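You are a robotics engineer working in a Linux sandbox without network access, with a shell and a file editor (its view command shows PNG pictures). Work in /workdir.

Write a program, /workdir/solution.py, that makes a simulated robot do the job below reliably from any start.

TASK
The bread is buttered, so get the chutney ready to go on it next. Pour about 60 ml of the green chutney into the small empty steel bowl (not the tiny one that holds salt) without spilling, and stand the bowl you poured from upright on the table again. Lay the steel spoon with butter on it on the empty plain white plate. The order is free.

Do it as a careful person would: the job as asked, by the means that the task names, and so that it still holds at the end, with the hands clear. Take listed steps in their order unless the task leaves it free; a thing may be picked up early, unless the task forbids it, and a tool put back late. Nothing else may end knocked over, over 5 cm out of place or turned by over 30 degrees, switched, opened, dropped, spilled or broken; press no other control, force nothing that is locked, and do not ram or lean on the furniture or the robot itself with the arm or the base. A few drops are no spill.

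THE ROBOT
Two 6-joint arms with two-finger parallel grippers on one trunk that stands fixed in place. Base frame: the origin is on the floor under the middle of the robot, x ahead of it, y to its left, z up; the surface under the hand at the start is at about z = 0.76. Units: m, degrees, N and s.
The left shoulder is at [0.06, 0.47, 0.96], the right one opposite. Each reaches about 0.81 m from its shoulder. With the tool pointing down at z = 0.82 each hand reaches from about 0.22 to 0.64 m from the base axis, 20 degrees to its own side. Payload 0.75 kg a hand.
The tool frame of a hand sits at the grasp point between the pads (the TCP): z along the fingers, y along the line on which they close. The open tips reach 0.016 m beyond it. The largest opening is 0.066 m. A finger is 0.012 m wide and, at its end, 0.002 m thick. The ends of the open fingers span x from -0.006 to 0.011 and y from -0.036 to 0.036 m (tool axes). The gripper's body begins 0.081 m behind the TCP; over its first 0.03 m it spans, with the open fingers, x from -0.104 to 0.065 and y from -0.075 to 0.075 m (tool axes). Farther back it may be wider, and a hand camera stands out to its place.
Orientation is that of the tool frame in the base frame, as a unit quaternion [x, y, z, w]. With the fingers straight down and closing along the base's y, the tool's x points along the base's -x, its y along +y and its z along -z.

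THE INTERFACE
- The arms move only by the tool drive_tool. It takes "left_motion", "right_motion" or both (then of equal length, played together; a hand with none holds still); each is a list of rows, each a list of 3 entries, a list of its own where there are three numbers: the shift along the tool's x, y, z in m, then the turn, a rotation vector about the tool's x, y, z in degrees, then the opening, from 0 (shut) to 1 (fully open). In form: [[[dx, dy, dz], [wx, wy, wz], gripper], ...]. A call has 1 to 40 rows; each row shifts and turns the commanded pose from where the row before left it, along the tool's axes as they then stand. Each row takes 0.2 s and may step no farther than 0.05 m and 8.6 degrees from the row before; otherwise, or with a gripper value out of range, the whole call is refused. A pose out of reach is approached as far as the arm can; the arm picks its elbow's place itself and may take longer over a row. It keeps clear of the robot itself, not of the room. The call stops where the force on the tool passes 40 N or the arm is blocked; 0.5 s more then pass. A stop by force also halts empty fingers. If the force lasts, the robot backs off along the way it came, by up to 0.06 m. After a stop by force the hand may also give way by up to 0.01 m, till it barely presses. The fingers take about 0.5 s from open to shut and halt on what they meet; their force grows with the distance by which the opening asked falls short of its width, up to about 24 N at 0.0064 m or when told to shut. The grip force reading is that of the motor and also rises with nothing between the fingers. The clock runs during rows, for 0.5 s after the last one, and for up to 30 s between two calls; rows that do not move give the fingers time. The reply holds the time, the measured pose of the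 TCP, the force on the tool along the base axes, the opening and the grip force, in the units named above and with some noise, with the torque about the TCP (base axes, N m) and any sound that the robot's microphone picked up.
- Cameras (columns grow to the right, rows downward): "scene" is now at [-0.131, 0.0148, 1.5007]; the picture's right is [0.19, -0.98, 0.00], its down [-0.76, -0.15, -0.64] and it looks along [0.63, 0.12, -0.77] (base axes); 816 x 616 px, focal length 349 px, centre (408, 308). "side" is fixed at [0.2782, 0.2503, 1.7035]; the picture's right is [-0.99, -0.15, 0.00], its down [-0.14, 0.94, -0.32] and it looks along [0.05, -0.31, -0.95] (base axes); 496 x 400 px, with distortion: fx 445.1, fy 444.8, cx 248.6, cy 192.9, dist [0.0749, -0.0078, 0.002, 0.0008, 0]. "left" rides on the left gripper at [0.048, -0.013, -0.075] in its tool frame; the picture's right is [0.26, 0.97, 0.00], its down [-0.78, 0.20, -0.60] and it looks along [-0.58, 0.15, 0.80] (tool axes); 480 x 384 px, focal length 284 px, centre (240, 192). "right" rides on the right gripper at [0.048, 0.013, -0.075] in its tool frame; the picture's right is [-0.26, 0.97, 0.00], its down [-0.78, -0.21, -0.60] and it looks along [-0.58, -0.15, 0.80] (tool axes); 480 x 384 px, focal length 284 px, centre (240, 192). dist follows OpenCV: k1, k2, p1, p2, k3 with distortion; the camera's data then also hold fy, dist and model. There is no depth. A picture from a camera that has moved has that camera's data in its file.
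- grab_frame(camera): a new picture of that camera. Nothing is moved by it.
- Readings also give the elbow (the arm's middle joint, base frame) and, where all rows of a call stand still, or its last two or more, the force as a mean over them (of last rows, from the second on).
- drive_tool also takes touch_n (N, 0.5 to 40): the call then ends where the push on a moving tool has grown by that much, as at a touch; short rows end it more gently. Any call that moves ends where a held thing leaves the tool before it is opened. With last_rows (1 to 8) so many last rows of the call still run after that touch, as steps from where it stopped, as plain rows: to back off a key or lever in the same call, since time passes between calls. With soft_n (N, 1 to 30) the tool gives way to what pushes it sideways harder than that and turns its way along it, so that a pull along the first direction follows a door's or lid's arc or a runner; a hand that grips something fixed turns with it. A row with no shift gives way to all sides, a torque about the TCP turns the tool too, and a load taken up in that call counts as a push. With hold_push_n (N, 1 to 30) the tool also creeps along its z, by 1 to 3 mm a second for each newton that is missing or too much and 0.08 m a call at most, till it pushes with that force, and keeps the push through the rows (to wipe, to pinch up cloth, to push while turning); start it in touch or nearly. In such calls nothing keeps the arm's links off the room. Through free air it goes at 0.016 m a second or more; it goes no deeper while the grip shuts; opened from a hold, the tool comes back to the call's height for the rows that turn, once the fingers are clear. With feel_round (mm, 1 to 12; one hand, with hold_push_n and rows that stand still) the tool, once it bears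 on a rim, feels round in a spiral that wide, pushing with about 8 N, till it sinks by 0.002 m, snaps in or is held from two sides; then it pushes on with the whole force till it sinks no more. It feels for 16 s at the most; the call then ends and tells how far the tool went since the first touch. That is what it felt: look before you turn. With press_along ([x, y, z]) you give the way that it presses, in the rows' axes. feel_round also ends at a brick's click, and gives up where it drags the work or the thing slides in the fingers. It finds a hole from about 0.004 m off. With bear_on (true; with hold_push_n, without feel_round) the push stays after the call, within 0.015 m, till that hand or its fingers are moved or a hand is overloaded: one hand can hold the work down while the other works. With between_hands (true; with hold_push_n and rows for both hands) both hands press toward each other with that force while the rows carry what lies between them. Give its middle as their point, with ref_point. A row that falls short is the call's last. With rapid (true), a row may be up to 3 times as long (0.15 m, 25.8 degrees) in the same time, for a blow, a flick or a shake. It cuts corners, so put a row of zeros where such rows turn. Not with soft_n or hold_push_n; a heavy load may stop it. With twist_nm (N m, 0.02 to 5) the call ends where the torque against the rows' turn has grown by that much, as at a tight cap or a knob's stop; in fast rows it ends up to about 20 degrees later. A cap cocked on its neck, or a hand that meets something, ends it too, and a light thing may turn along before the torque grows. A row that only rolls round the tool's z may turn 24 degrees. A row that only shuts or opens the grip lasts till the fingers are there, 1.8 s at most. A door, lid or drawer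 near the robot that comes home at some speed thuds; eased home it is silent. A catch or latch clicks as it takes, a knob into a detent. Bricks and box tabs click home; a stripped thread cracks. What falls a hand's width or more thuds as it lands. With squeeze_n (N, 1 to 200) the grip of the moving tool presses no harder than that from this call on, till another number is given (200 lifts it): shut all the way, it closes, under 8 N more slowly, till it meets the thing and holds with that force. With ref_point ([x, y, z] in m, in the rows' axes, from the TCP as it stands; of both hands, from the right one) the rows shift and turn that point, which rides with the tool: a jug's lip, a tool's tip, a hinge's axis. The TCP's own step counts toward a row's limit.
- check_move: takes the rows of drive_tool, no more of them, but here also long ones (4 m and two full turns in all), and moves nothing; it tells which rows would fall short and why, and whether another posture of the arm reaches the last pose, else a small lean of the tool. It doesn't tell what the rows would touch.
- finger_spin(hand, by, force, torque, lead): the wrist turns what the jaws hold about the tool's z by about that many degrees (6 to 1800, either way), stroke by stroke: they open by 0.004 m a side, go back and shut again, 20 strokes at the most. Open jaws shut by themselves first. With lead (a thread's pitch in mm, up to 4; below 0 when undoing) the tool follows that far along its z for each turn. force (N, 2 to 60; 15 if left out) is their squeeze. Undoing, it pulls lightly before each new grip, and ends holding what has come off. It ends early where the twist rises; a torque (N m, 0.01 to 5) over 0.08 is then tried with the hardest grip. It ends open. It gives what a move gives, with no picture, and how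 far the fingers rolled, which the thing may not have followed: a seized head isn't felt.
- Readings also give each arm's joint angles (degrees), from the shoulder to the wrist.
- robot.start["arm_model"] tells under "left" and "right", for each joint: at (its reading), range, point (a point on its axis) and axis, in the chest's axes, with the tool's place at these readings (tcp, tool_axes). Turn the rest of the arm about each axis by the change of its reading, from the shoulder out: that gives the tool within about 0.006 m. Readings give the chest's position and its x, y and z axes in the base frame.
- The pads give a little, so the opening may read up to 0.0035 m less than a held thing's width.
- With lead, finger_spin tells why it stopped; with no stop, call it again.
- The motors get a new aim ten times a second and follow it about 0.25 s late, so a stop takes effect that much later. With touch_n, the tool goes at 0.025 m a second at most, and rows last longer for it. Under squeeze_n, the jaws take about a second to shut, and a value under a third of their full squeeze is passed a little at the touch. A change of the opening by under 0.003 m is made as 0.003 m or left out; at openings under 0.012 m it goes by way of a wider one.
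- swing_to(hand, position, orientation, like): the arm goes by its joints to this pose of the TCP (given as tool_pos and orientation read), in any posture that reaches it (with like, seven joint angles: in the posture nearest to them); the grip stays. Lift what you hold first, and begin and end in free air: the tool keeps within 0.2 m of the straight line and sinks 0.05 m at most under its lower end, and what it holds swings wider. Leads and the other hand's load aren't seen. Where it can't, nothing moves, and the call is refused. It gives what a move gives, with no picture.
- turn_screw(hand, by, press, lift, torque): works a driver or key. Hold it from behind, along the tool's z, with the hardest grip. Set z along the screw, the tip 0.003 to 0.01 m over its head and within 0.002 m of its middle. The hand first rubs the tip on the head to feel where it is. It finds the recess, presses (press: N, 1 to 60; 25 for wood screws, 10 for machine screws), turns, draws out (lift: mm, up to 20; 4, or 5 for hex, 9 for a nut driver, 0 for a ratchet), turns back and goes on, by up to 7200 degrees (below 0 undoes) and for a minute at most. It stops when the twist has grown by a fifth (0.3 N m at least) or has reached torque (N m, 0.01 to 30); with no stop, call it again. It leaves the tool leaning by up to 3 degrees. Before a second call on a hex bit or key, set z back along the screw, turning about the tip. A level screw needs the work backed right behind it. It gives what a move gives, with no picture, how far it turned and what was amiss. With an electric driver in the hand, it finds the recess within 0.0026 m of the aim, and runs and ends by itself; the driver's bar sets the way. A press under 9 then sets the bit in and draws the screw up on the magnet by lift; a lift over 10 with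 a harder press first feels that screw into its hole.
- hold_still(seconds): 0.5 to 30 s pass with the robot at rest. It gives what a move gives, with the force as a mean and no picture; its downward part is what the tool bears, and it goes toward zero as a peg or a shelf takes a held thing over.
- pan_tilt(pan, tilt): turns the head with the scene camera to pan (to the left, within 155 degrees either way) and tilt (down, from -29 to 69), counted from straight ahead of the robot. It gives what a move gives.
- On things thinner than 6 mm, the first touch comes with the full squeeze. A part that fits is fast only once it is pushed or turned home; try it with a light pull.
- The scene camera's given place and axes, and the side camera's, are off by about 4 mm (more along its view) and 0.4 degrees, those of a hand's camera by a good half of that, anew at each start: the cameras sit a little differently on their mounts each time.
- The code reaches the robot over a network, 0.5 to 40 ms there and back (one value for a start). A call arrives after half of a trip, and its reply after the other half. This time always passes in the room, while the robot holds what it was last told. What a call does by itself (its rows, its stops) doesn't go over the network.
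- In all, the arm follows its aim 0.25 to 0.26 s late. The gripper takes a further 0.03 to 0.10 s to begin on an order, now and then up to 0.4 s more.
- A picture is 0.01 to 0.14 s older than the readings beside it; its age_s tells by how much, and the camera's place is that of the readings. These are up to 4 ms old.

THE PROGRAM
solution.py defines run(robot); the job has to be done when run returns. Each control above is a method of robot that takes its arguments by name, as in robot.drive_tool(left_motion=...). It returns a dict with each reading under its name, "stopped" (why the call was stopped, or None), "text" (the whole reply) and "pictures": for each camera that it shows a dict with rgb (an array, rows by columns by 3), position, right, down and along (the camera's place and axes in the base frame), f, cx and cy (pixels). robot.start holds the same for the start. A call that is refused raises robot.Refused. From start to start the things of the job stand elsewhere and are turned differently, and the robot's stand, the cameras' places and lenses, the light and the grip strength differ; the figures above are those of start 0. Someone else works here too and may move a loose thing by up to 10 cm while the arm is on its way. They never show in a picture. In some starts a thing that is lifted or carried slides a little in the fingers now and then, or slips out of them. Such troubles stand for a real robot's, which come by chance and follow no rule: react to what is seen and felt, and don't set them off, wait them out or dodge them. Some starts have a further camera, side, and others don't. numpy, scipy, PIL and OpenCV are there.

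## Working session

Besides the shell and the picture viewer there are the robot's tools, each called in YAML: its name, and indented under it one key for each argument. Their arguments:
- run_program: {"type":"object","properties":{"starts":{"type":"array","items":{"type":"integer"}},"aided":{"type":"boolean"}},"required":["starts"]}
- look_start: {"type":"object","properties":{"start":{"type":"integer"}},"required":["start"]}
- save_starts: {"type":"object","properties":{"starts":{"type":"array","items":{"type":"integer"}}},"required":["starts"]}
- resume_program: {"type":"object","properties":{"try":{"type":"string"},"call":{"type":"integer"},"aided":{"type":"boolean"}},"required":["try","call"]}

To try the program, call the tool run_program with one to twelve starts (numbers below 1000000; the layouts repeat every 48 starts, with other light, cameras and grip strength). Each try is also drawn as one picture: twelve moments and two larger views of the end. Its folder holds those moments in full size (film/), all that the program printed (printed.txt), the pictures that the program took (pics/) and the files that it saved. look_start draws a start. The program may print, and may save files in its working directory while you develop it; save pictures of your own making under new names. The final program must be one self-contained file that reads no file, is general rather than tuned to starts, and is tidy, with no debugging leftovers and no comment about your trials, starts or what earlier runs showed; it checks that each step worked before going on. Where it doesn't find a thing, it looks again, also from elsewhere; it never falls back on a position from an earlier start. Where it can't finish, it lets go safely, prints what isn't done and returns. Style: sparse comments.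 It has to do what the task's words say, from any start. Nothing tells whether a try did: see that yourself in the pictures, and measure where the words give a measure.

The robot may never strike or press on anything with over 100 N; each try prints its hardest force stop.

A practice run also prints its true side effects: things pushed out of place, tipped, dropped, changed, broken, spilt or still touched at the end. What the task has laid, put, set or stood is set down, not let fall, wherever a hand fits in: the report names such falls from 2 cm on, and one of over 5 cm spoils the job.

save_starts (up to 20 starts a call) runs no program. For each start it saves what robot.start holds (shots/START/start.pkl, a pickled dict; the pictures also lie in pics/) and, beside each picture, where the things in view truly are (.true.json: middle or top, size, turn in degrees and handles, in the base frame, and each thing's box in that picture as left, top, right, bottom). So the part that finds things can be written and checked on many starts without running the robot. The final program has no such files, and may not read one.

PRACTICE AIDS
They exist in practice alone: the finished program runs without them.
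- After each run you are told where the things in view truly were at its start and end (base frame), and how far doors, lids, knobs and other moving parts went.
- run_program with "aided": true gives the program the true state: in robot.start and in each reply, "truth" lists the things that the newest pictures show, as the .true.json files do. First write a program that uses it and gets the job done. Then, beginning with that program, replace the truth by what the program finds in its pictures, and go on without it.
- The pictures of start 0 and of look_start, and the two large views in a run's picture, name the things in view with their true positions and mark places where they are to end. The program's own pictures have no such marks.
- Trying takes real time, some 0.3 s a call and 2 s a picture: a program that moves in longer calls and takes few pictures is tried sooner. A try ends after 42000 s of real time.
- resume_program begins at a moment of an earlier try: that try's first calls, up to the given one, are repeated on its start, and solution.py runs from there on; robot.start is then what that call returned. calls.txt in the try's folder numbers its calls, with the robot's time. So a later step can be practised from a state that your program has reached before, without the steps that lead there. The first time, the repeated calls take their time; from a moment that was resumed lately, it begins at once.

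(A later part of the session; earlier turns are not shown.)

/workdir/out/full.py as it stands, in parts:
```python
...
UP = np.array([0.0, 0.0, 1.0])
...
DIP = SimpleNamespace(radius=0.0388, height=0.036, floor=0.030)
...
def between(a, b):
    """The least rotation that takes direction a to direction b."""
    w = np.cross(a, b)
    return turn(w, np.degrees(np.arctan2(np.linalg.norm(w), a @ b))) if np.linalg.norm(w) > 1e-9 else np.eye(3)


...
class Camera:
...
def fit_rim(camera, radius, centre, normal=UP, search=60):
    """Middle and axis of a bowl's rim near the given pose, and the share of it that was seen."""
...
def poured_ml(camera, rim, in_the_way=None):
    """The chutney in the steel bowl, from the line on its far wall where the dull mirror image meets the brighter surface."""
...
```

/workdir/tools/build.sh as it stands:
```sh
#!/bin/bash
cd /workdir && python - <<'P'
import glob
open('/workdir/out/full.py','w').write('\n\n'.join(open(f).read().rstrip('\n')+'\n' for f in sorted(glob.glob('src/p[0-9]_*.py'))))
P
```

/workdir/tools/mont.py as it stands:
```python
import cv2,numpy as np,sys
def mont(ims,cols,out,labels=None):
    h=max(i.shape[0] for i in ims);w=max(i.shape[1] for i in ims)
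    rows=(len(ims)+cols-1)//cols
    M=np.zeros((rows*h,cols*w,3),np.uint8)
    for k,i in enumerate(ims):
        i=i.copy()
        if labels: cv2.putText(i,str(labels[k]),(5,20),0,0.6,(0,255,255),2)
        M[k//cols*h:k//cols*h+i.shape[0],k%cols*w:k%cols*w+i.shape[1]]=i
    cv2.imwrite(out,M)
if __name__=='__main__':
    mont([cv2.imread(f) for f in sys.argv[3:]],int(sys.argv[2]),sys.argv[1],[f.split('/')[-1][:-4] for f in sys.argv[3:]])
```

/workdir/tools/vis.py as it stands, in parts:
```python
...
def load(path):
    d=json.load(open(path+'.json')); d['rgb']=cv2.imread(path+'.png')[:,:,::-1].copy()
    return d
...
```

```bash
cd /workdir && cat src/p3_arm.py src/p4_plan.py
```

```text
# ---------------------------------------------------------------- driving

PARKED = np.array([0.0, -25, 112, 0, 90, 0])


def spacing(balls, others):
    """The least gap between each of some sets of balls and all of the others."""
    (a, ra), (b, rb) = balls, others
    b, rb = b.reshape(-1, 3), np.broadcast_to(rb, b.shape[:-1]).ravel()
    squares = (a ** 2).sum(-1)[..., None] + (b ** 2).sum(-1) - 2 * a @ b.T
    return (np.sqrt(np.maximum(squares, 0)) - ra[:, None] - rb).min((-2, -1))


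def snapshot(robot, name):
    return Camera(robot.grab_frame(camera=name)["pictures"][name])


class Arm(Kinematics):
    """Poses are true ones: skew is the turn from the tool as it is read to the tool as its camera shows it to be."""

    def __init__(self, robot, hand):
        super().__init__(hand, robot.start)
        self.robot, self.hand, self.reading = robot, hand, robot.start
        self.skew, self.opening = np.eye(3), 1.0
        self.aim = self.pose()

    def pose(self):
        R = Rotation.from_quat(self.reading[self.hand + "_orientation"]).as_matrix()
        return frame(self.reading[self.hand + "_tool_pos"], self.skew @ R)

    def width(self):
        return self.reading[self.hand + "_grip_width"]

    def add_skew(self, R):
        self.skew, self.aim = R @ self.skew, frame(self.aim[:3, 3], R @ self.aim[:3, :3])

    def as_read(self, T):
        return frame(T[..., :3, 3], self.skew.T @ T[..., :3, :3])

    def look(self):
        camera, tip = snapshot(self.robot, self.hand), self.pose()[:3, 3]
        camera.position, camera.axes = tip + self.skew @ (camera.position - tip), self.skew @ camera.axes
        return camera

    def level_by(self, centre, normal):
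        """Takes the skew from the axis of a standing bowl; gives the bowl's corrected place."""
        R, tip = between(normal, UP), self.pose()[:3, 3]
        self.add_skew(R)
        return tip + R @ (centre - tip)

    def follow(self, poses, **options):
        for first in range(0, len(poses), 40):
            rows = []
            for T in poses[first:first + 40]:
                step = np.linalg.inv(self.as_read(self.aim)) @ self.as_read(T)
                rows.append([step[:3, 3].tolist(), np.degrees(rotvec(step[:3, :3])).tolist(), self.opening])
                self.aim = T
            try:
                self.reading = self.robot.drive_tool(**{self.hand + "_motion": rows}, **options)
            except self.robot.Refused as refusal:
                self.aim = self.pose()
                raise Setback(f"a move of the {self.hand} arm was refused: {refusal}")
            far, angle = gap(self.aim, self.pose())
            if self.reading["stopped"] or far > 0.07 or angle > 15:
                self.aim = self.pose()
                raise Setback(f"the {self.hand} arm was stopped: {self.reading['stopped'] or 'it fell short'}")

    def trace(self, poses, step=0.012, degrees=3.0):
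        """Follows a path, keeping the lead by which the aim now makes up for the soft joints."""
        lead = np.clip(self.aim[:3, 3] - self.pose()[:3, 3], -0.015, 0.015)
        twist = self.aim[:3, :3] @ self.pose()[:3, :3].T
        poses = np.asarray(poses)
        self.follow(polyline([self.aim, *frame(poses[:, :3, 3] + lead, twist @ poses[:, :3, :3])], step, degrees))

    def settle(self, T, tolerance=0.003, step=0.012):
        for _ in range(4):
            self.trace([T], step)
            if gap(self.pose(), T)[0] < tolerance:
                break

    def grip(self, opening):
        self.opening = opening
        self.follow([self.aim], squeeze_n=200)

    def sweep(self, start, end, raised):
        a, b = self.inverse(start), self.inverse(end)
        s = np.linspace(0, 1, 25)[:, None]
        return self.forward(a + s * (b - a) + raised * np.sqrt(np.sin(np.pi * s).clip(0)) * [0, -1, 0, 0, 0.5, 0])

    def travel(self, T, scene, other):
        """Goes through free air, arching as high as the things on the table and the other arm ask."""
        paths = [self.sweep(self.as_read(self.aim), self.as_read(T), raised) for raised in (0, 8, 16, 24, 32)]

        def room(path):
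            balls = self.balls(path[2:-2], fingers=True)
            free = spacing(balls, other.balls(other.pose(), fingers=True))
            return min(free.min(), scene.room(*balls, scene.rounds()).min() if scene else 1, 0.05)

        path = max(paths, key=room)
        if room(path) < 0.03: print('travel', self.hand, np.round([room(p) for p in paths], 3))  #D
        path = frame(path[:, :3, 3], self.skew @ path[:, :3, :3])
        keep = [0]
        for i in range(1, len(path)):
            far, angle = gap(path[keep[-1]], path[i])
            if far > 0.02 or angle > 5 or i == len(path) - 1:
                keep.append(i)
        self.follow(polyline([self.aim, *path[keep[1:]]], 0.04, 8))

    def park(self, scene, other):
        self.add_skew(self.skew.T)
        self.opening = 1.0
        if gap(self.pose(), self.forward(PARKED))[0] > 0.03:
            self.travel(self.forward(PARKED), scene, other)
# ---------------------------------------------------------------- planning

SPOON_LIFT, PLATE_WELL = 0.055, 0.009
GRIP_DEPTH, BOWL_HOVER = 0.016, 0.07
CARRY_LOW, CARRY_HIGH = 0.022, 0.064
# Against the tilt: the lip's height over the other bowl's rim, and how far it is held toward the shoulder.
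LIP_HEIGHT = ([0, 20, 35, 50, 60, 75], [0.072, 0.06, 0.046, 0.032, 0.026, 0.022])
LIP_SHORT = ([0, 20, 40], [0.04, 0.016, 0])
LIP_BACK, MOST_TILT = 0.008, 92
BOWL_BALLS = (np.vstack([0.028 * heading(np.arange(8) * 45) - 0.022 * UP, 0.042 * heading(np.arange(14) * 360 / 14) - 0.008 * UP]),
              np.r_[np.full(8, 0.022), np.full(14, 0.009)])
SPOTS = np.array([[x, y, TABLE] for x in np.arange(0.3, 0.57, 0.02) for y in np.arange(-0.16, 0.17, 0.02)])


def merit(arm, scene, poses, rounds):
    """Zero where a pose leaves plenty of joint range and room, minus infinity where it leaves too little."""
    ease = arm.ease(poses)
    room = scene.room(*arm.balls(poses), rounds)
    score = -3 * (1 - ramp(ease, 0, 14)) ** 2 - 3 * (1 - ramp(room, 0.005, 0.035)) ** 2
    return np.where((ease > 0) & (room > 0.005), score, -np.inf)


def merit_from_above(arm, scene, poses, rounds, height):
    return np.minimum(merit(arm, scene, poses, rounds), merit(arm, scene, shifted(poses, height * UP), rounds))


def ranked(scores, n):
    """The indices of the n best finite scores."""
    order = np.argsort(-scores, axis=None)[:n]
    return [np.unravel_index(i, scores.shape) for i in order if np.isfinite(scores.flat[i])]


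def best_of(plans):
    return max((plan for plan in plans if plan), key=lambda plan: plan.score, default=None)


def spoon_grasps():
    """Tool poses in the spoon's frame with the fingertips just clear of the table, and what speaks against each."""
    grasps, costs = [], []
    for along, facing, pitch in itertools.product((-0.005, -0.022, -0.038), (0, 180), range(-40, 41, 10)):
        reach = 0.016 * np.cos(np.radians(pitch)) + 0.006 * abs(np.sin(np.radians(pitch)))
        grasps.append(frame([along, 0, reach + 0.001 - SPOON_HEIGHT], fingers_down(facing, pitch)))
        costs.append((pitch / 50) ** 2 + abs(along + 0.012) * 20)
    return np.array(grasps), np.array(costs)


def rests_on_plate(arm, plate):
    """Poses of the spoon with its bowl in the well of the plate and its handle on the rim, and what speaks against each."""
    rests, costs = [], []
    for direction, nearer in itertools.product(range(0, 360, 10), (0, 0.012, 0.024)):
        middle = plate - 0.012 * heading(direction) + nearer * unit((arm.shoulder - plate) * FLAT)
        rests.append(frame(at_height(middle, TABLE + PLATE_WELL + SPOON_HEIGHT + 0.004), yaw(direction) @ nod(4)))
        costs.append(nearer * 50)
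    return np.array(rests), np.array(costs)


def spoon_handling(arm, scene, rests):
    """A score for each rest of the spoon and each grasp."""
    return merit_from_above(arm, scene, rests[..., None, :, :] @ spoon_grasps()[0], scene.rounds(), SPOON_LIFT)


def plan_spoon_move(arm, scene, rests, costs):
    grasps, grasp_costs = spoon_grasps()
    fingers = scene.bare(place(scene.spoon @ grasps, [[0, -0.024, 0], [0, 0.024, 0]]), scene.rounds("spoon", "plate")).min(-1)
    scores = (spoon_handling(arm, scene, scene.spoon) + spoon_handling(arm, scene, rests)
              - grasp_costs - costs[:, None] - 4 * (1 - ramp(fingers, 0, 0.012)))
    for r, g in ranked(scores, 30):
        carry = shifted(line(scene.spoon @ grasps[g], rests[r] @ grasps[g]), SPOON_LIFT * UP)
        if np.isfinite(merit(arm, scene, carry, scene.rounds())).all():
            return SimpleNamespace(score=scores[r, g], arm=arm, grasp=grasps[g], rest=rests[r])
    return None


def plan_spoon_relay(giver, taker, scene):
    """One hand lays the spoon on a bare spot from where the other one gets it to the plate."""
    rests = frame(SPOTS[:, None] + SPOON_HEIGHT * UP, yaw(np.arange(0, 360, 20))).reshape(-1, 4, 4)
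    outline = [[-0.085, 0, 0], [-0.05, 0, 0], [-0.02, -0.018, 0], [-0.02, 0.018, 0], [0.02, 0, 0], [0.055, 0, 0], [0.08, 0, 0]]
    bare = scene.bare(place(rests, outline), scene.rounds("spoon")).min(-1)
    rests, bare = rests[bare > 0.028], bare[bare > 0.028]
    if not len(rests):
        return None
    on_plate, costs = rests_on_plate(taker, scene.plate)
    onward = (spoon_handling(taker, scene, on_plate) - costs[:, None]).max(0) - spoon_grasps()[1]
    onward = (spoon_handling(taker, scene, rests) + onward).max(1)
    return plan_spoon_move(giver, scene, rests, 2 * (1 - ramp(bare, 0.028, 0.05)) - onward)


def plan_spoon(arms, scene):
    return (best_of(plan_spoon_move(arm, scene, *rests_on_plate(arm, scene.plate)) for arm in arms)
            or best_of(plan_spoon_relay(giver, taker, scene) for giver, taker in (arms, arms[::-1])))


def rim_grasps():
    """Pinches of the rim in the bowl's frame, which has x toward the lip. They lean so that the bowl hangs level."""
    grasps, costs = [], []
    for (pitch, lean, cost), side in itertools.product(((15, 14, 0), (30, 20, 1.5)), (-1, 1)):
        R = turn([1, 0, 0], -side * lean) @ fingers_down(0, pitch)
        tip, inside = R @ [0.006, 0, 0.016], R[:, 2] * GRIP_DEPTH / -R[2, 2]
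        pinch = frame([0.6 * inside[0] - tip[0], side * 0.047 + inside[1] - tip[1], -GRIP_DEPTH - tip[2]], R)
        for lip in range(0, 181, 15):
            grasps.append(frame(np.zeros(3), yaw(side * lip)) @ pinch)
            costs.append(cost + (90 - abs(lip - 90)) / 45)
    return np.array(grasps), np.array(costs)


def bowl_balls(poses):
    return place(poses, BOWL_BALLS[0]), BOWL_BALLS[1]


def joined(*sets):
    return np.concatenate([centres for centres, _ in sets], -2), np.concatenate([radii for _, radii in sets])


def pouring(arm, dip, direction, tilt):
    """The pose of the chutney bowl with its lip over the other bowl. Until it can flow it stays nearer to the arm."""
    R = yaw(direction) @ nod(tilt)
    lip = (dip - LIP_BACK * heading(direction) + np.multiply.outer(np.interp(tilt, *LIP_HEIGHT), UP)
           + np.multiply.outer(np.interp(tilt, *LIP_SHORT), unit((arm.shoulder - dip) * FLAT)))
    return frame(lip - SOURCE.radius * R[..., 0], R)


def carry_path(arm, scene, grasp, start, end):
    """Poses of the upright bowl, just over the table where that is bare, with a score."""
    path = np.concatenate([start[None], line(start, end, 0.01, 4)])
    crowded = scene.bare(path[:, :3, 3], scene.rounds("source")) < SOURCE.radius + 0.03
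    way = np.linalg.norm((path[:, None, :3, 3] - path[crowded, :3, 3]) * FLAT, axis=-1).min(1, initial=1)
    path[:, 2, 3] = TABLE + SOURCE.height + np.clip(CARRY_HIGH - 2 * way, CARRY_LOW, None)
    score = merit(arm, scene, path @ grasp, scene.rounds("source")).min()
    if not np.isfinite(score) or scene.room(*bowl_balls(path), scene.rounds("source")).min() < 0.008:
        return None, -np.inf
    return path, score / 2 - (3 + 5 * crowded.mean()) * apart(start[:3, 3], end[:3, 3])


def picking(arm, scene, source, directions):
    """A score for each rim grasp and each direction of the lip."""
    poses = frame(source[..., None, None, :], yaw(directions)) @ rim_grasps()[0][:, None]
    fingers = scene.room(place(poses, [[0, -0.024, -0.01], [0, 0.024, -0.01]]), 0.012, scene.rounds("source"))
    return merit_from_above(arm, scene, poses, scene.rounds("source"), BOWL_HOVER) - 5 * (1 - ramp(fingers, 0, 0.015))


def lookouts(arm, scene):
    """Poses from which this hand's camera sees the empty bowl between its fingertips, with a score for each."""
    direction, slope, distance, roll = np.reshape(np.meshgrid(
        np.arange(0, 360, 15), (34, 42, 50, 58), (0.19, 0.23, 0.28, 0.34), np.arange(-135, 136, 45)), (4, -1))
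    view = yaw(direction) @ nod(90 + slope)
    R = view @ yaw(roll) @ between(unit(0.016 * UP - arm.lens), UP)
    poses = frame(scene.dip + 0.015 * UP - distance[:, None] * view[..., 2] - R @ arm.lens, R)
    score = merit(arm, scene, poses, scene.rounds()) - 14 * (distance - 0.19) - ((slope - 44) / 14) ** 2 - abs(roll) / 200
    score[scene.room(*arm.balls(poses, fingers=True), scene.rounds()) < 0.03] = -np.inf
    best = [i for i, in ranked(score, 300)]
    return poses[best], score[best]


def watching(eye, poses, arm, grasp, dip, direction, carried):
    """How well the pour is seen from each lookout of the other hand, which has to keep out of its way."""
    bowls = pouring(arm, dip, direction, np.array([20, 50, 75, MOST_TILT]))
    lenses = place(poses, [eye.lens])[:, 0]
    passed = np.concatenate([carried, bowls])
    free = spacing(eye.balls(poses, fingers=True), joined(arm.balls(passed @ grasp), bowl_balls(passed)))
    wall = dip - 0.012 * UP + 0.034 * heading(azimuth(dip - lenses)[:, None] + np.linspace(-55, 55, 9))
    level = 1 - np.mean([hidden(lenses, wall, joined(arm.balls(bowl @ grasp), bowl_balls(shifted(bowl, -0.008 * UP))))
                         for bowl in bowls[1:3]], (0, 2))
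    rim = []
    for bowl in bowls[:3]:
        points = circle(bowl[:3, 3], bowl[:3, 2], SOURCE.radius, 12)
        toward = lenses - bowl[:3, 3]
        facing = toward @ bowl[:3, 2] / np.linalg.norm(toward, axis=1)
        rim.append(ramp(facing, 0.2, 0.55) * (1 - hidden(lenses, points, arm.balls(bowl @ grasp)).mean(1)))
    rim = np.min(rim, 0)
    score = -5 * (1 - level) - 3 * (1 - rim) - 2 * (1 - ramp(free, 0.025, 0.05))
    return np.where((free > 0.025) & (level > 0.5) & (rim > 0.4), score, -np.inf)


def pour_scores(arm, scene, directions):
    """A score for each rim grasp and each direction of pouring."""
    grasps, costs = rim_grasps()
    bowls = pouring(arm, scene.dip, directions[:, None], np.array([0, 20, 40, 65, MOST_TILT]))
    room = scene.room(*bowl_balls(bowls), scene.rounds("source", "dip")).min(-1)
    scores = merit(arm, scene, bowls @ grasps[:, None, None], scene.rounds("source")).min(-1)
    return np.where(room > 0.015, scores - costs[:, None], -np.inf)


def plan_pour(arm, eye, scene, source):
    directions = np.arange(0, 360, 15)
    picks = picking(arm, scene, source, directions)[:, None] - abs(wrap(directions - directions[:, None])) / 90
    scores = pour_scores(arm, scene, directions) + picks.max(-1)
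    poses, views = lookouts(eye, scene)
    plans = []
    for g, d in ranked(scores, 40 if len(poses) else 0):
        if plans and best_of(plans).score > scores[g, d] + views[0] - 1:
            break
        grasp, start = rim_grasps()[0][g], frame(source, yaw(directions[picks[g, d].argmax()]))
        path, carrying = carry_path(arm, scene, grasp, start, pouring(arm, scene.dip, directions[d], 0))
        if path is None:
            continue
        sight = views + watching(eye, poses, arm, grasp, scene.dip, directions[d], path[::4])
        if np.isfinite(sight.max()):
            plans.append(SimpleNamespace(score=scores[g, d] + carrying + sight.max(), arm=arm, grasp=grasp, start=start, path=path,
                                         direction=directions[d], eye=eye, lookout=poses[sight.argmax()]))
            plans[-1].parts = np.round([scores[g, d], carrying, views[sight.argmax()], sight.max() - views[sight.argmax()], g], 1)  #D
    return best_of(plans)


def plan_bowl_relay(giver, taker, scene):
    """One hand stands the chutney bowl on a bare spot from where the other one can pour it."""
    directions = np.arange(0, 360, 15)
    spots = SPOTS + SOURCE.height * UP
    spots = spots[scene.bare(spots, scene.rounds("source")) > SOURCE.radius + 0.025]
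    spots = spots[np.linalg.norm(spots - scene.source, axis=1) > 0.03]
    if not len(spots) or not np.isfinite(pour_scores(taker, scene, directions).max()):
        return None
    grasps, costs = rim_grasps()
    plain = costs == 0
    give, take = (picking(arm, scene, spots, directions)[:, plain] for arm in (giver, taker))
    picks = picking(giver, scene, scene.source, directions)[plain, None] - abs(wrap(directions - directions[:, None])) / 90
    scores = give + picks.max(-1) + take.max((1, 2), keepdims=True)
    scores -= 2 * (1 - ramp(scene.bare(spots, scene.rounds("source")) - SOURCE.radius, 0.025, 0.05))[:, None, None]
    tried = set()
    for s, g, d in ranked(scores, 400):
        start, end = frame(scene.source, yaw(directions[picks[g, d].argmax()])), frame(spots[s], yaw(directions[d]))
        path, _ = carry_path(giver, scene, grasps[plain][g], start, end)
        if path is None or s in tried or len(tried) > 5:
            continue
        tried.add(s)
        onward = plan_pour(taker, giver, scene, spots[s])
        if onward:
            return SimpleNamespace(score=scores[s, g, d] + onward.score, arm=giver, grasp=grasps[plain][g], start=start, path=path, eye=None)
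    return None


def plan_chutney(arms, scene):
    pairs = (arms, arms[::-1])
    return (best_of(plan_pour(arm, eye, scene, scene.source) for arm, eye in pairs)
            or best_of(plan_bowl_relay(giver, taker, scene) for giver, taker in pairs))
```

```bash
cd /workdir && cat src/e9.py; cat src/e10.py; cat tools/scenes.py tools/t_pour.py tools/show.py tools/vis.py
```

```text
def run(robot):
    np.set_printoptions(precision=4,suppress=True,linewidth=200)
    arms=[Arm(robot,h) for h in HANDS]
    for a,o in (arms,arms[::-1]): a.park(None,o)
    robot.pan_tilt(pan=0,tilt=52); S=Scene(Camera(robot.grab_frame(camera='scene')['pictures']['scene']))
    p=plan_spoon(arms,S); a=p.arm; o=arms[a is arms[0]]
    pick=S.spoon@p.grasp
    a.travel(shifted(pick,SPOON_LIFT*UP),S,o)
    seen=spoon_near(a.look(),S.spoon,.035,12)
    if seen is not None:
        print('seen',(np.linalg.inv(S.spoon)@seen)[:3,3],azimuth(seen[:3,0])); pick=shifted(pick,S.spoon[:3,1]*(np.linalg.inv(S.spoon)@seen)[1,3])
    a.opening=.65
    def say(t,T): print(t,a.reading['time_s'],'pose',(a.pose()-T)[:3,3]*1e3,'aim',(a.aim-T)[:3,3]*1e3,a.reading[a.hand+'_wrist_force'],a.width())
    a.settle(shifted(pick,.02*UP)); say('above',pick)
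    a.look()
    a.settle(shifted(pick,.015*UP)); say('above',pick)
    r=robot.drive_tool(**{a.hand+'_motion':[[[0,0,0],[0,0,0],a.opening]]*10},hold_push_n=2,press_along=(a.pose()[:3,:3].T@-UP).tolist())
    print(r['text'][:300],r['stopped']); a.reading=r; say('push',pick)
    a.aim=a.pose(); a.follow([a.aim]); say('still',pick)
    a.grip(0); say('shut',pick); a.look()
    a.trace([shifted(a.pose(),.02*UP)],.006); say('lift',pick)
    put=p.rest@p.grasp
    a.settle(shifted(pick,SPOON_LIFT*UP)); say('lift',pick); a.look()
    a.trace([shifted(put,SPOON_LIFT*UP)],.02,5); say('over',put); a.look(); robot.grab_frame(camera='scene')
    a.settle(shifted(put,.014*UP)); say('above',put)
    r=robot.drive_tool(**{a.hand+'_motion':[[[0,0,0],[0,0,0],a.opening]]*10},hold_push_n=2,press_along=(a.pose()[:3,:3].T@-UP).tolist())
    a.reading=r; say('push',put); a.aim=a.pose(); a.look()
    a.grip(.5); a.trace([shifted(a.pose(),.06*UP)]); a.look()
    a.park(S,o); robot.grab_frame(camera='scene')
def run(robot):
    import json
    out=[]
    arms=[Arm(robot,h) for h in HANDS]
    for a,o in (arms,arms[::-1]): a.park(None,o)
    for a,o in (arms,arms[::-1]):
        sd=a.side
        for q in ([20*sd,0,110,0,50,0],[45*sd,28,78,30*sd,45,0],[50*sd,50,50,-90*sd,50,80*sd],[50*sd,58,45,0,25,0]):
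            q=np.array(q,float)
            a.travel(a.forward(q-3),None,o); last=q-3
            for d in (3,-3,0,1):
                P=a.forward(np.linspace(last,q+d,9)[1:]); last=q+d
                a.follow(P)
                out.append([a.hand,q.tolist(),d,(q+d-a.inverse(a.pose())).tolist(),a.reading[a.hand+'_wrist_force']])
        a.park(None,o)
    json.dump(out,open('lag.json','w'))
import sys,json,time,glob,pickle,os; sys.path[:0]=['/workdir/tools','/workdir/out']
from full import *
from vis import load
np.set_printoptions(precision=3,suppress=True,linewidth=200)
class Fake: pass
def get(s):
    f=f'/workdir/out/scene{s}.pkl'
    rb=Fake(); rb.start=pickle.load(open(f'/workdir/shots/{s}/start.pkl','rb'))
    if not os.path.exists(f):
        S=Scene(Camera(load(f'/workdir/runs/010_start{s}/pics/005_scene' if s<12 else f'/workdir/shots/{s}/pics/000_scene')))
        S.top.camera=None
        pickle.dump(S,open(f,'wb'))
    return [Arm(rb,h) for h in HANDS],pickle.load(open(f,'rb'))
from scenes import *
np.set_printoptions(precision=2,suppress=True,linewidth=250)
for s in (map(int,sys.argv[1:]) if sys.argv[1:] else range(36)):
    arms,S=get(s)
    t=time.time(); p=plan_chutney(arms,S); t=round(time.time()-t,1)
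    if p is None: print(s,S.source[:2],S.dip[:2],None,t); continue
    if p.eye is None: print(s,S.source[:2],S.dip[:2],'relay',p.arm.hand,p.path[-1,:3,3],round(p.score,1),t); continue
    v=S.dip-place(p.lookout,[p.eye.lens])[0]
    print(s,S.source[:2],S.dip[:2],p.arm.hand,round(p.score,1),p.parts,'dir',p.direction,'pick',round(azimuth(p.start[:3,0])),'q75',np.round(p.arm.inverse(pouring(p.arm,S.dip,p.direction,75)@p.grasp)),'view',round(azimuth(v)),round(np.degrees(np.arcsin(-unit(v)[2]))),round(np.linalg.norm(v),2),t)
import sys,glob,os; sys.path.insert(0,'/workdir/tools')
from mont import *
# show.py run cols scale [patterns...]
run=glob.glob(f'/workdir/runs/{sys.argv[1]}*')[0]; cols=int(sys.argv[2]); sc=float(sys.argv[3])
fs=[]
for p in (sys.argv[4:] or ['']):
    fs+=[f for f in sorted(glob.glob(f'{run}/pics/*{p}*.png')) if p.startswith('000') or not os.path.basename(f).startswith('000')]
mont([cv2.resize(cv2.imread(f),None,fx=sc,fy=sc,interpolation=cv2.INTER_CUBIC if sc>1 else cv2.INTER_AREA) for f in fs],cols,'/workdir/out/a.png',[os.path.basename(f)[:-4] for f in fs])
print(len(fs))
import numpy as np, cv2, json
from scipy.optimize import least_squares
from scipy.spatial.transform import Rotation as Rot
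def load(path):
    d=json.load(open(path+'.json')); d['rgb']=cv2.imread(path+'.png')[:,:,::-1].copy()
    return d
def axes(d):
    A=np.array([d['right'],d['down'],d['along']],float).T
    U,_,V=np.linalg.svd(A); return U@V
def proj(d,P):
    Q=(np.asarray(P)-np.array(d['position']))@axes(d)
    return Q[...,:2]/Q[...,2:]*d['f']+[d['cx'],d['cy']]
def circle(c,n,r,N=72):
    n=n/np.linalg.norm(n); a=np.cross([0,1,0],n); a/=np.linalg.norm(a); b=np.cross(n,a)
    t=np.arange(N)*2*np.pi/N
    return c+r*(np.cos(t)[:,None]*a+np.sin(t)[:,None]*b)
def onplane(d,uv,c,n):
    uv=np.asarray(uv,float)
    r=np.c_[(uv-[d['cx'],d['cy']])/d['f'],np.ones(len(uv))]@axes(d).T
    o=np.array(d['position'])
    return o+r*(((c-o)@n)/(r@n))[:,None]
```

View /workdir/start0/pics/000_scene.png

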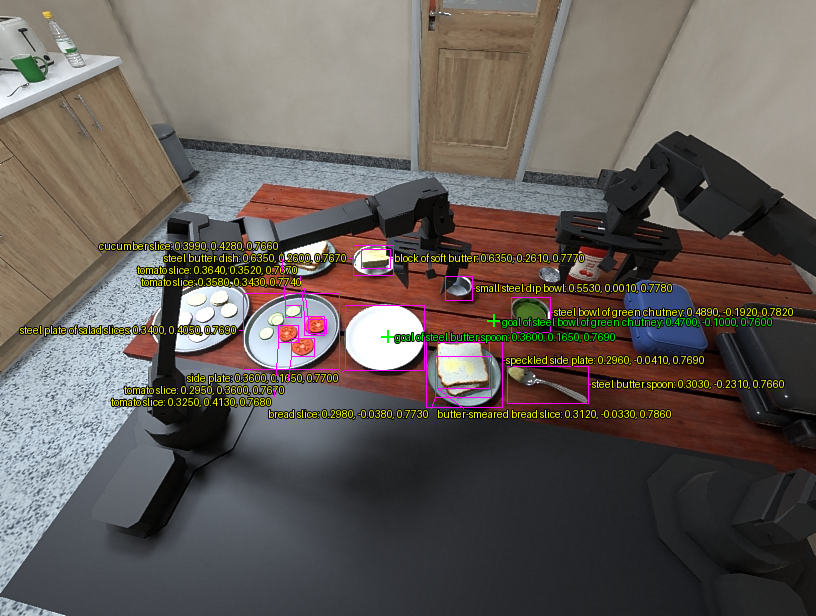

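```bash
cd /workdir && ls runs/007_start0 runs/007_start0/pics | head -80; cat src/e6.py | head -120; cat runs/007_start0/printed.txt | head -80
```

```text
runs/007_start0:
calls.txt
film
film.png
pics
printed.txt
solution.py

runs/007_start0/pics:
069_left.json
069_left.png
071_left.json
071_left.png
074_left.json
074_left.png
076_left.json
076_left.png
078_left.json
078_left.png
081_left.json
081_left.png
083_left.json
083_left.png
086_left.json
086_left.png
088_left.json
088_left.png
089_right.json
089_right.png
090_scene.json
090_scene.png
092_left.json
092_left.png
094_left.json
094_left.png
097_left.json
097_left.png
099_left.json
099_left.png
101_left.json
101_left.png
104_left.json
104_left.png
106_left.json
106_left.png
108_left.json
108_left.png
109_right.json
109_right.png
110_scene.json
110_scene.png
112_left.json
112_left.png
114_left.json
114_left.png
117_left.json
117_left.png
119_left.json
119_left.png
121_left.json
121_left.png
124_left.json
124_left.png
126_left.json
126_left.png
128_left.json
128_left.png
129_right.json
129_right.png
130_scene.json
130_scene.png
def campose(h,target,az,el,dist,off=12):
    R=toolR(az,54-el+off)
    cam=target-dist*(np.cos(np.radians(el))*head(az)-np.sin(np.radians(el))*UP)
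    return cam-R@[0.048,0.013 if h=='right' else -0.013,-0.075],R
def run(robot):
    b=Bot(robot)
    B=np.array(b.T[SRC]['centre'])+[0,0,.022]; D=np.array(b.T[DIP]['centre'])+[0,0,.018]; S=np.array(b.T['steel butter spoon']['centre'])
    b.line('left',[0.3,0.3,1.0],toolR(-35,10))
    h='right'
    def shot(h,*a):
        p,R=campose(h,*a); b.line(h,p+0.05*UP,R); b.line(h,p,R); b.say(h); b.robot.hold_still(seconds=0.5); b.look(h); b.line(h,p+0.05*UP,R)
    for el,d,off in[(85,.15,15),(45,.15,15),(20,.16,10)]: shot(h,D,azim(D-SH[h]),el,d,off)
    for el,d,off in[(85,.17,15),(45,.17,15),(25,.17,10)]: shot(h,B,azim(B-SH[h]),el,d,off)
    shot(h,S,77,70,.2,15); shot(h,S,77,45,.19,15)
    shot(h,S,-13,75,.2,15); shot(h,S,-13,45,.2,20)
    b.line(h,[0.25,-0.42,1.05],toolR(15,0)); b.line('left',[0.25,0.42,1.05],toolR(-15,0))
    b.robot.pan_tilt(pan=0,tilt=52); b.look('scene')
 62.5 [0.5172, 0.1984, 0.9032] [23.7, 28.5, 0.0, 83.1, 23.7, 54.4, -62.7] [-16.9, 6.4, -2.3] 0.0659
4 64.1 [0.564, -0.068, 0.8729] [53.8, 65.8, 0.0, 34.6, -60.6, 76.4, 77.3] [-13.9, -20.6, 2.2] 0.0047
[0.587, -0.028, 0.844] 46 [0.553, 0.001, 0.778] []
8 68.9 [0.5614, -0.0661, 0.874] [54.7, 67.9, 0.0, 32.1, -64.0, 78.7, 77.0] [-20.6, -30.7, 2.6] 0.0047
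[0.586, -0.028, 0.846] 50 [0.553, 0.001, 0.778] []
12 73.9 [0.5596, -0.0631, 0.8788] [55.6, 69.7, 0.0, 30.1, -67.8, 80.4, 76.5] [-5.3, -10.8, 1.1] 0.0047
[0.585, -0.027, 0.85] 54 [0.553, 0.001, 0.778] []
16 78.9 [0.5564, -0.0621, 0.8813] [56.4, 70.5, 0.0, 30.2, -71.6, 81.6, 77.3] [1.1, -1.0, 2.4] 0.0047
[0.584, -0.027, 0.852] 58 [0.553, 0.001, 0.778] []
20 83.8 [0.5537, -0.061, 0.8853] [56.9, 70.4, 0.0, 31.5, -74.5, 82.1, 78.3] [6.0, 5.7, 2.0] 0.0047
[0.582, -0.027, 0.856] 61 [0.553, 0.001, 0.778] []
24 88.2 [0.5527, -0.0616, 0.885] [57.1, 70.4, 0.0, 32.2, -75.6, 82.4, 78.8] [4.4, 5.6, 1.2] 0.0047
[0.581, -0.027, 0.857] 62 [0.553, 0.001, 0.778] []
28 93.1 [0.5501, -0.0617, 0.887] [57.5, 70.6, 0.0, 33.1, -78.1, 83.1, 79.6] [4.7, 6.3, 1.6] 0.0047
[0.579, -0.028, 0.858] 65 [0.553, 0.001, 0.778] []
32 97.9 [0.5458, -0.061, 0.888] [58.1, 70.6, 0.0, 34.9, -81.2, 83.9, 81.0] [6.0, 7.4, 1.9] 0.0046
[0.576, -0.028, 0.86] 68 [0.553, 0.001, 0.778] []
36 103.0 [0.5425, -0.0616, 0.8856] [58.5, 70.6, 0.0, 37.4, -84.1, 84.4, 82.5] [8.8, 11.8, -1.6] 0.0046
[0.573, -0.03, 0.857] 70 [0.553, 0.001, 0.778] []
40 107.9 [0.5386, -0.0618, 0.8902] [58.9, 70.6, 0.0, 38.3, -86.6, 85.7, 83.3] [2.7, 3.3, 2.8] 0.0046
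[0.571, -0.03, 0.863] 73 [0.553, 0.001, 0.778] []
44 112.8 [0.536, -0.0628, 0.8882] [59.1, 70.6, 0.0, 40.1, -88.4, 86.2, 84.0] [0.1, -1.3, 2.0] 0.0046
[0.568, -0.032, 0.861] 75 [0.553, 0.001, 0.778] []
48 117.6 [0.5316, -0.0614, 0.8936] [59.5, 70.7, 0.0, 40.8, -91.0, 87.5, 84.5] [-1.5, -4.5, 3.3] 0.0046
[0.565, -0.032, 0.867] 78 [0.553, 0.001, 0.778] []
```

```bash
cd /workdir && bash tools/build.sh && python tools/show.py 007 5 0.8 069_left 076_left 083_left 088_left 094_left 099_left 104_left 108_left 114_left 119_left 124_left 128_left 089_right 109_right 129_right; cat runs/007_start0/solution.py | tail -40; ls runs/009_start0/pics | wc -l; tail -50 runs/009_start0/solution.py
```

```text
15
        for i in range(n):
            q,Q=s.pose(h); e=p-q
            if np.linalg.norm(e)<tol: break
            s.line(h,s.cmd[h][0]+0.8*e,Rot.from_rotvec(0.5*rotvec(R@Q.T)).as_matrix()@s.cmd[h][1])
        q,Q=s.pose(h); print('settled',i,q-p,np.degrees(rotvec(Q@R.T)),'cmd off',s.cmd[h][0]-q)
    def grip(s,h,g,**kw):
        s.g[h]=g; s.follow(h,[s.cmd[h]],**kw); print('grip',s.r[h+'_grip_width'],s.r[h+'_gripper_force'],s.r['time_s'])
    def look(s,c):
        r=s.robot.grab_frame(camera=c); s.truth(r); return Cam(r['pictures'][c])
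    def say(s,h,tag=''): print(tag,s.r['time_s'],s.r[h+'_tool_pos'],s.r[h+'_joint angles'],s.r[h+'_wrist_force'],s.r[h+'_grip_width'])
SRC='steel bowl of green chutney'; DIP='small steel dip bowl'
def align(a,b):
    w=np.cross(a,b); s=np.linalg.norm(w)
    return np.eye(3) if s<1e-9 else Rot.from_rotvec(w/s*np.arctan2(s,a@b)).as_matrix()
def rimgrasp(pitch,lean,depth,side=-1):
    # bowl frame, rim centre at origin; returns TCP pose with the wrist toward -x
    R=turn([1,0,0],-side*lean)@toolR(0,pitch)
    tip=R@[0.006,0,0.016]
    k=depth/-R[2,2]
    cross=tip-k*R[:,2]
    mid=tip-0.6*k*R[:,2]
    p=np.array([-mid[0],side*0.047-cross[1],-depth-tip[2]])
    w=p-0.2*R[:,2]
    Z=turn(UP,180-azim(w))
    return Z@p,Z@R
def in_tool(b,h,c,n):
    p,R=b.pose(h); return R.T@(c-p),R.T@n
def run(robot):
    b=Bot(robot); h='right'; b.g[h]=0
    D=np.array([0.553,0.001,0.796])
    b.line('left',b.cmd['left'][0]+[-0.05,0.12,0.03],b.cmd['left'][1])
    RL=toolR(-45,35)
    b.line('left',np.array([0.52,0.20,0.90]),toolR(-75,25)); b.say('left')
    b.look('left')
    p,R=b.pose(h); d=head(azim(D-SH[h])+90); ax=np.cross(UP,d)
    lip=D-0.008*d+0.03*UP; th=0
    for t1 in range(4,50,4):
        b.follow(h,[(lip+turn(ax,t)@(p-lip)+0.003*UP-0.0002*t*UP,turn(ax,t)@R) for t in np.linspace(th,t1,5)[1:]]); th=t1
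        b.look('left'); b.robot.hold_still(seconds=3); b.look('left'); b.say(h,th); print(b.T[SRC]['centre'],b.T[SRC]['tilt'],b.T[DIP]['centre'],[k for k in b.r if 'sound' in k])
        if t1%16==0: b.look('right'); b.look('scene')
16
        for i in range(n):
            q,Q=s.pose(h); e=p-q
            if np.linalg.norm(e)<tol: break
            s.line(h,s.cmd[h][0]+0.8*e,Rot.from_rotvec(0.5*rotvec(R@Q.T)).as_matrix()@s.cmd[h][1])
        q,Q=s.pose(h); print('settled',i,q-p,np.degrees(rotvec(Q@R.T)),'cmd off',s.cmd[h][0]-q)
    def grip(s,h,g,**kw):
        s.g[h]=g; s.follow(h,[s.cmd[h]],**kw); print('grip',s.r[h+'_grip_width'],s.r[h+'_gripper_force'],s.r['time_s'])
    def look(s,c):
        r=s.robot.grab_frame(camera=c); s.truth(r); return Cam(r['pictures'][c])
    def say(s,h,tag=''): print(tag,s.r['time_s'],s.r[h+'_tool_pos'],s.r[h+'_joint angles'],s.r[h+'_wrist_force'],s.r[h+'_grip_width'])
SRC='steel bowl of green chutney'; DIP='small steel dip bowl'
def align(a,b):
    w=np.cross(a,b); s=np.linalg.norm(w)
    return np.eye(3) if s<1e-9 else Rot.from_rotvec(w/s*np.arctan2(s,a@b)).as_matrix()
def rimgrasp(pitch,lean,depth,side=-1):
    # bowl frame, rim centre at origin; returns TCP pose with the wrist toward -x
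    R=turn([1,0,0],-side*lean)@toolR(0,pitch)
    tip=R@[0.006,0,0.016]
    k=depth/-R[2,2]
    cross=tip-k*R[:,2]
    mid=tip-0.6*k*R[:,2]
    p=np.array([-mid[0],side*0.047-cross[1],-depth-tip[2]])
    w=p-0.2*R[:,2]
    Z=turn(UP,180-azim(w))
    return Z@p,Z@R
def in_tool(b,h,c,n):
    p,R=b.pose(h); return R.T@(c-p),R.T@n
def campose(h,target,az,el,dist,off=12):
    R=toolR(az,54-el+off)
    cam=target-dist*(np.cos(np.radians(el))*head(az)-np.sin(np.radians(el))*UP)
    return cam-R@[0.048,0.013 if h=='right' else -0.013,-0.075],R
def run(robot):
    b=Bot(robot); h='right'; b.g[h]=0
    D=np.array([0.553,0.001,0.796]); B=np.array([.489,-.192,.804])
    p,R=b.pose(h); d=head(azim(D-SH[h])+90); ax=np.cross(UP,d)
    lip=D-0.008*d+0.035*UP; u=head(azim(D-SH[h]))
    b.follow(h,[(lip+turn(ax,-t)@(p-lip)+0.0008*t*UP-0.0012*max(0,t-30)*u,turn(ax,-t)@R) for t in np.linspace(0,70,36)[1:]]); print(b.r['text'][:200])
    g,G=rimgrasp(15,14,.016); Z=turn(UP,azim(B-SH[h])); A=align(UP,unit([1.42,3.49,57.17]))@Z
    p=B+[0.0026,-0.0096,-0.0042]+A@g
    b.line(h,p+0.07*UP,A@G,step=0.01,deg=3); b.line(h,p,A@G,step=0.006); b.grip(h,0.5); b.line(h,p+0.08*UP,A@G); b.g[h]=1
    def shot(h,*a):
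        p,R=campose(h,*a); b.line(h,p+0.03*UP,R); b.line(h,p,R); b.say(h); b.robot.hold_still(seconds=0.5); b.look(h); b.line(h,p+0.03*UP,R)
    a=azim(B-SH[h])
    for az,el,d,off in[(a,60,.17,12),(a,40,.17,12)]: shot(h,B,az,el,d,off)
    a=azim(D-SH[h])
    for az,el,d,off in[(a,52,.15,12),(a,32,.15,12)]: shot(h,D,az,el,d,off)
    b.line(h,[0.3,-0.3,1.0],toolR(35,10))
    h='left'; a=azim(D-SH[h])
    for az,el,d,off in[(a,52,.15,12),(a,32,.15,12)]: shot(h,D,az,el,d,off)
    b.robot.hold_still(seconds=30); shot(h,D,a,32,.15,12)
```

View /workdir/out/a.png

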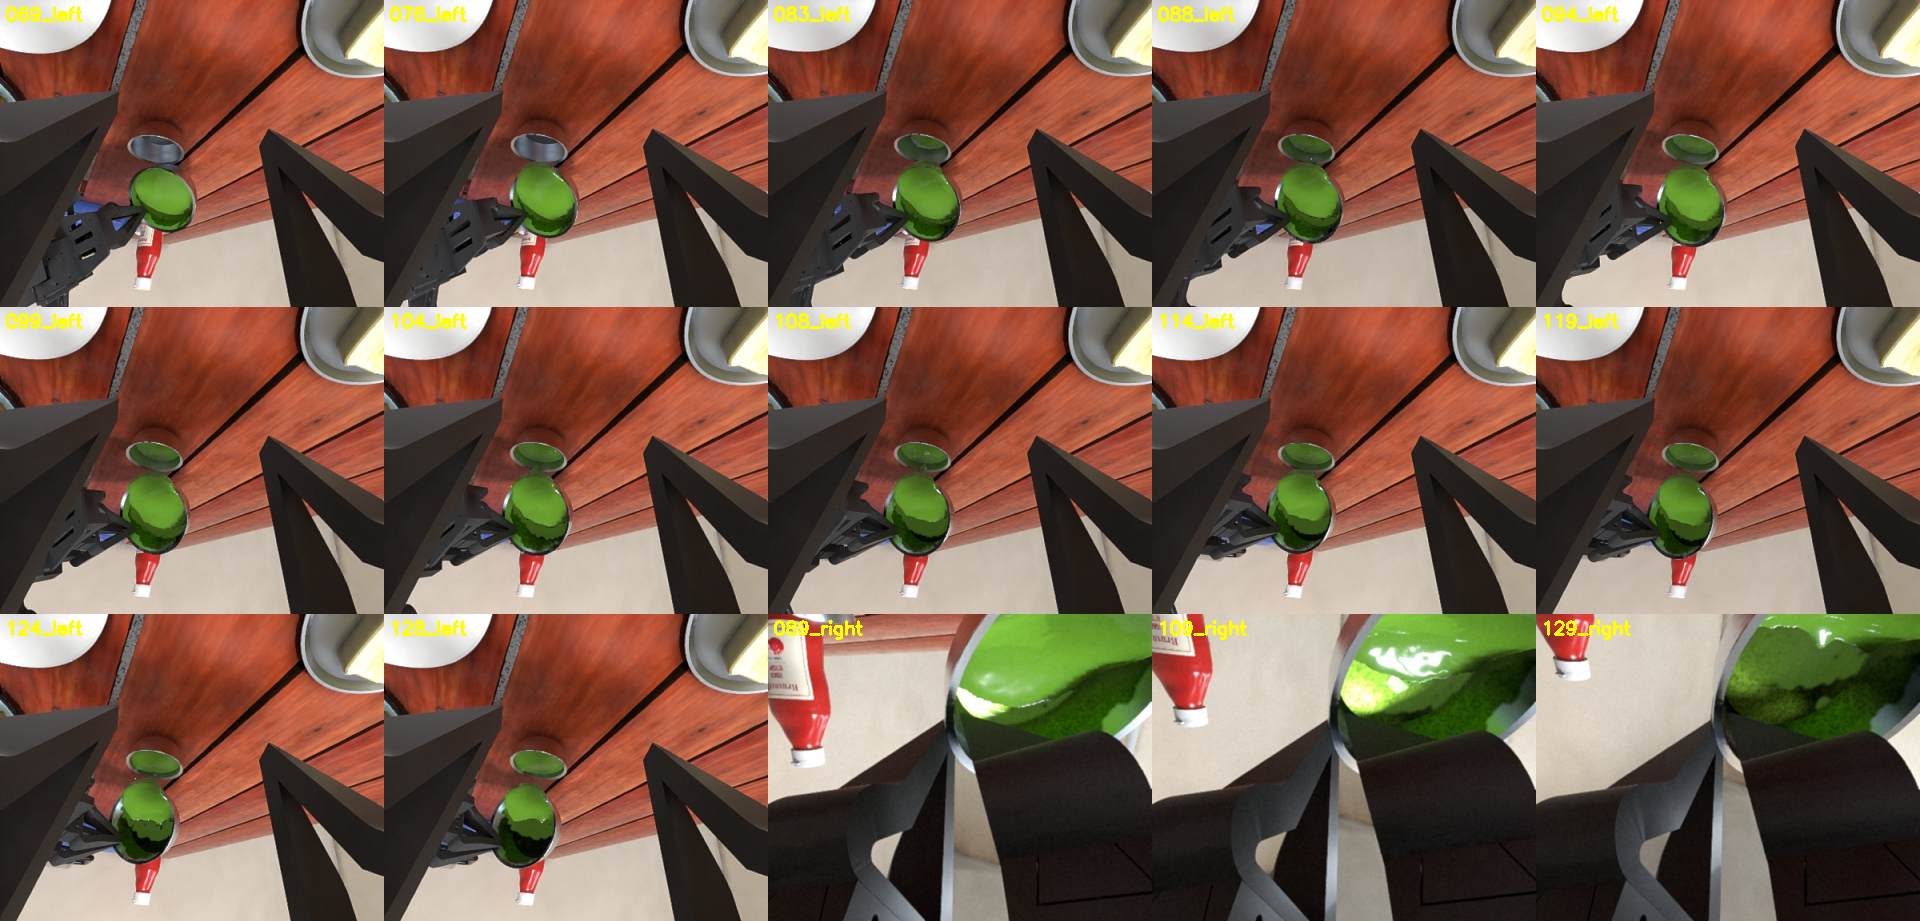

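```bash
cd /workdir && cat > tools/t_level.py <<'E'
import sys,glob; sys.path[:0]=['/workdir/tools','/workdir/out']
from full import *
from vis import load
from mont import mont
np.set_printoptions(precision=4,suppress=True,linewidth=200)
fs=sorted(glob.glob('/workdir/runs/007_start0/pics/*left.png'))
c0=Camera(load(fs[0][:-4]))
D,n,sh=fit_rim(c0,DIP.radius,np.array([.553,.001,.796])); print(D,n,sh)
R=between(n,UP); tip=c0.position.copy(); D=tip+R@(D-tip)
ims=[]
for f in fs:
    c=Camera(load(f[:-4])); c.axes=R@c.axes
    print(f[-12:],end=' '); v=poured_ml(c,D); print('   ->',v)
E
python tools/t_level.py
```

```text
[0.5572 0.0017 0.8054] [-0.0077  0.0436  0.999 ] 0.7583333333333333
069_left.png    -> 0.0
071_left.png    -> 0.0
074_left.png    -> 0.0
076_left.png    -> 0.0
078_left.png    -> 0.0
081_left.png    -> 0.0
083_left.png level strength 0.167 depth 0.0232 slope 0 seen 0.98
   -> 20.59447328340557
086_left.png level strength 0.198 depth 0.0228 slope -3 seen 0.98
   -> 21.928877981184485
088_left.png level strength 0.228 depth 0.0188 slope -3 seen 0.98
   -> 35.73925106951818
092_left.png level strength 0.251 depth 0.0188 slope -3 seen 0.98
   -> 35.73925106951818
094_left.png level strength 0.249 depth 0.0184 slope -3 seen 0.98
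   -> 37.167329256928625
097_left.png level strength 0.243 depth 0.0184 slope -3 seen 0.98
   -> 37.167329256928625
099_left.png level strength 0.237 depth 0.0184 slope -3 seen 0.98
   -> 37.167329256928625
101_left.png level strength 0.242 depth 0.0184 slope -3 seen 0.98
   -> 37.167329256928625
104_left.png level strength 0.264 depth 0.0156 slope 0 seen 0.98
   -> 47.404315030648064
106_left.png level strength 0.236 depth 0.0144 slope 0 seen 0.98
   -> 51.89850898359027
108_left.png level strength 0.229 depth 0.0136 slope 1 seen 0.98
   -> 54.921661745748644
112_left.png level strength 0.227 depth 0.0136 slope 1 seen 0.98
   -> 54.921661745748644
114_left.png level strength 0.237 depth 0.0132 slope 0 seen 0.97
   -> 56.43725575113483
117_left.png level strength 0.237 depth 0.0132 slope 0 seen 0.97
   -> 56.43725575113483
119_left.png level strength 0.241 depth 0.0132 slope 0 seen 0.97
   -> 56.43725575113483
121_left.png level strength 0.238 depth 0.0124 slope 2 seen 0.97
   -> 59.47334700543533
124_left.png level strength 0.257 depth 0.0092 slope 5 seen 0.97
   -> 71.71942199786994
126_left.png level strength 0.263 depth 0.0088 slope 5 seen 0.97
   -> 73.25933878788713
128_left.png level strength 0.261 depth 0.0076 slope 5 seen 0.97
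   -> 77.89882302221257
```

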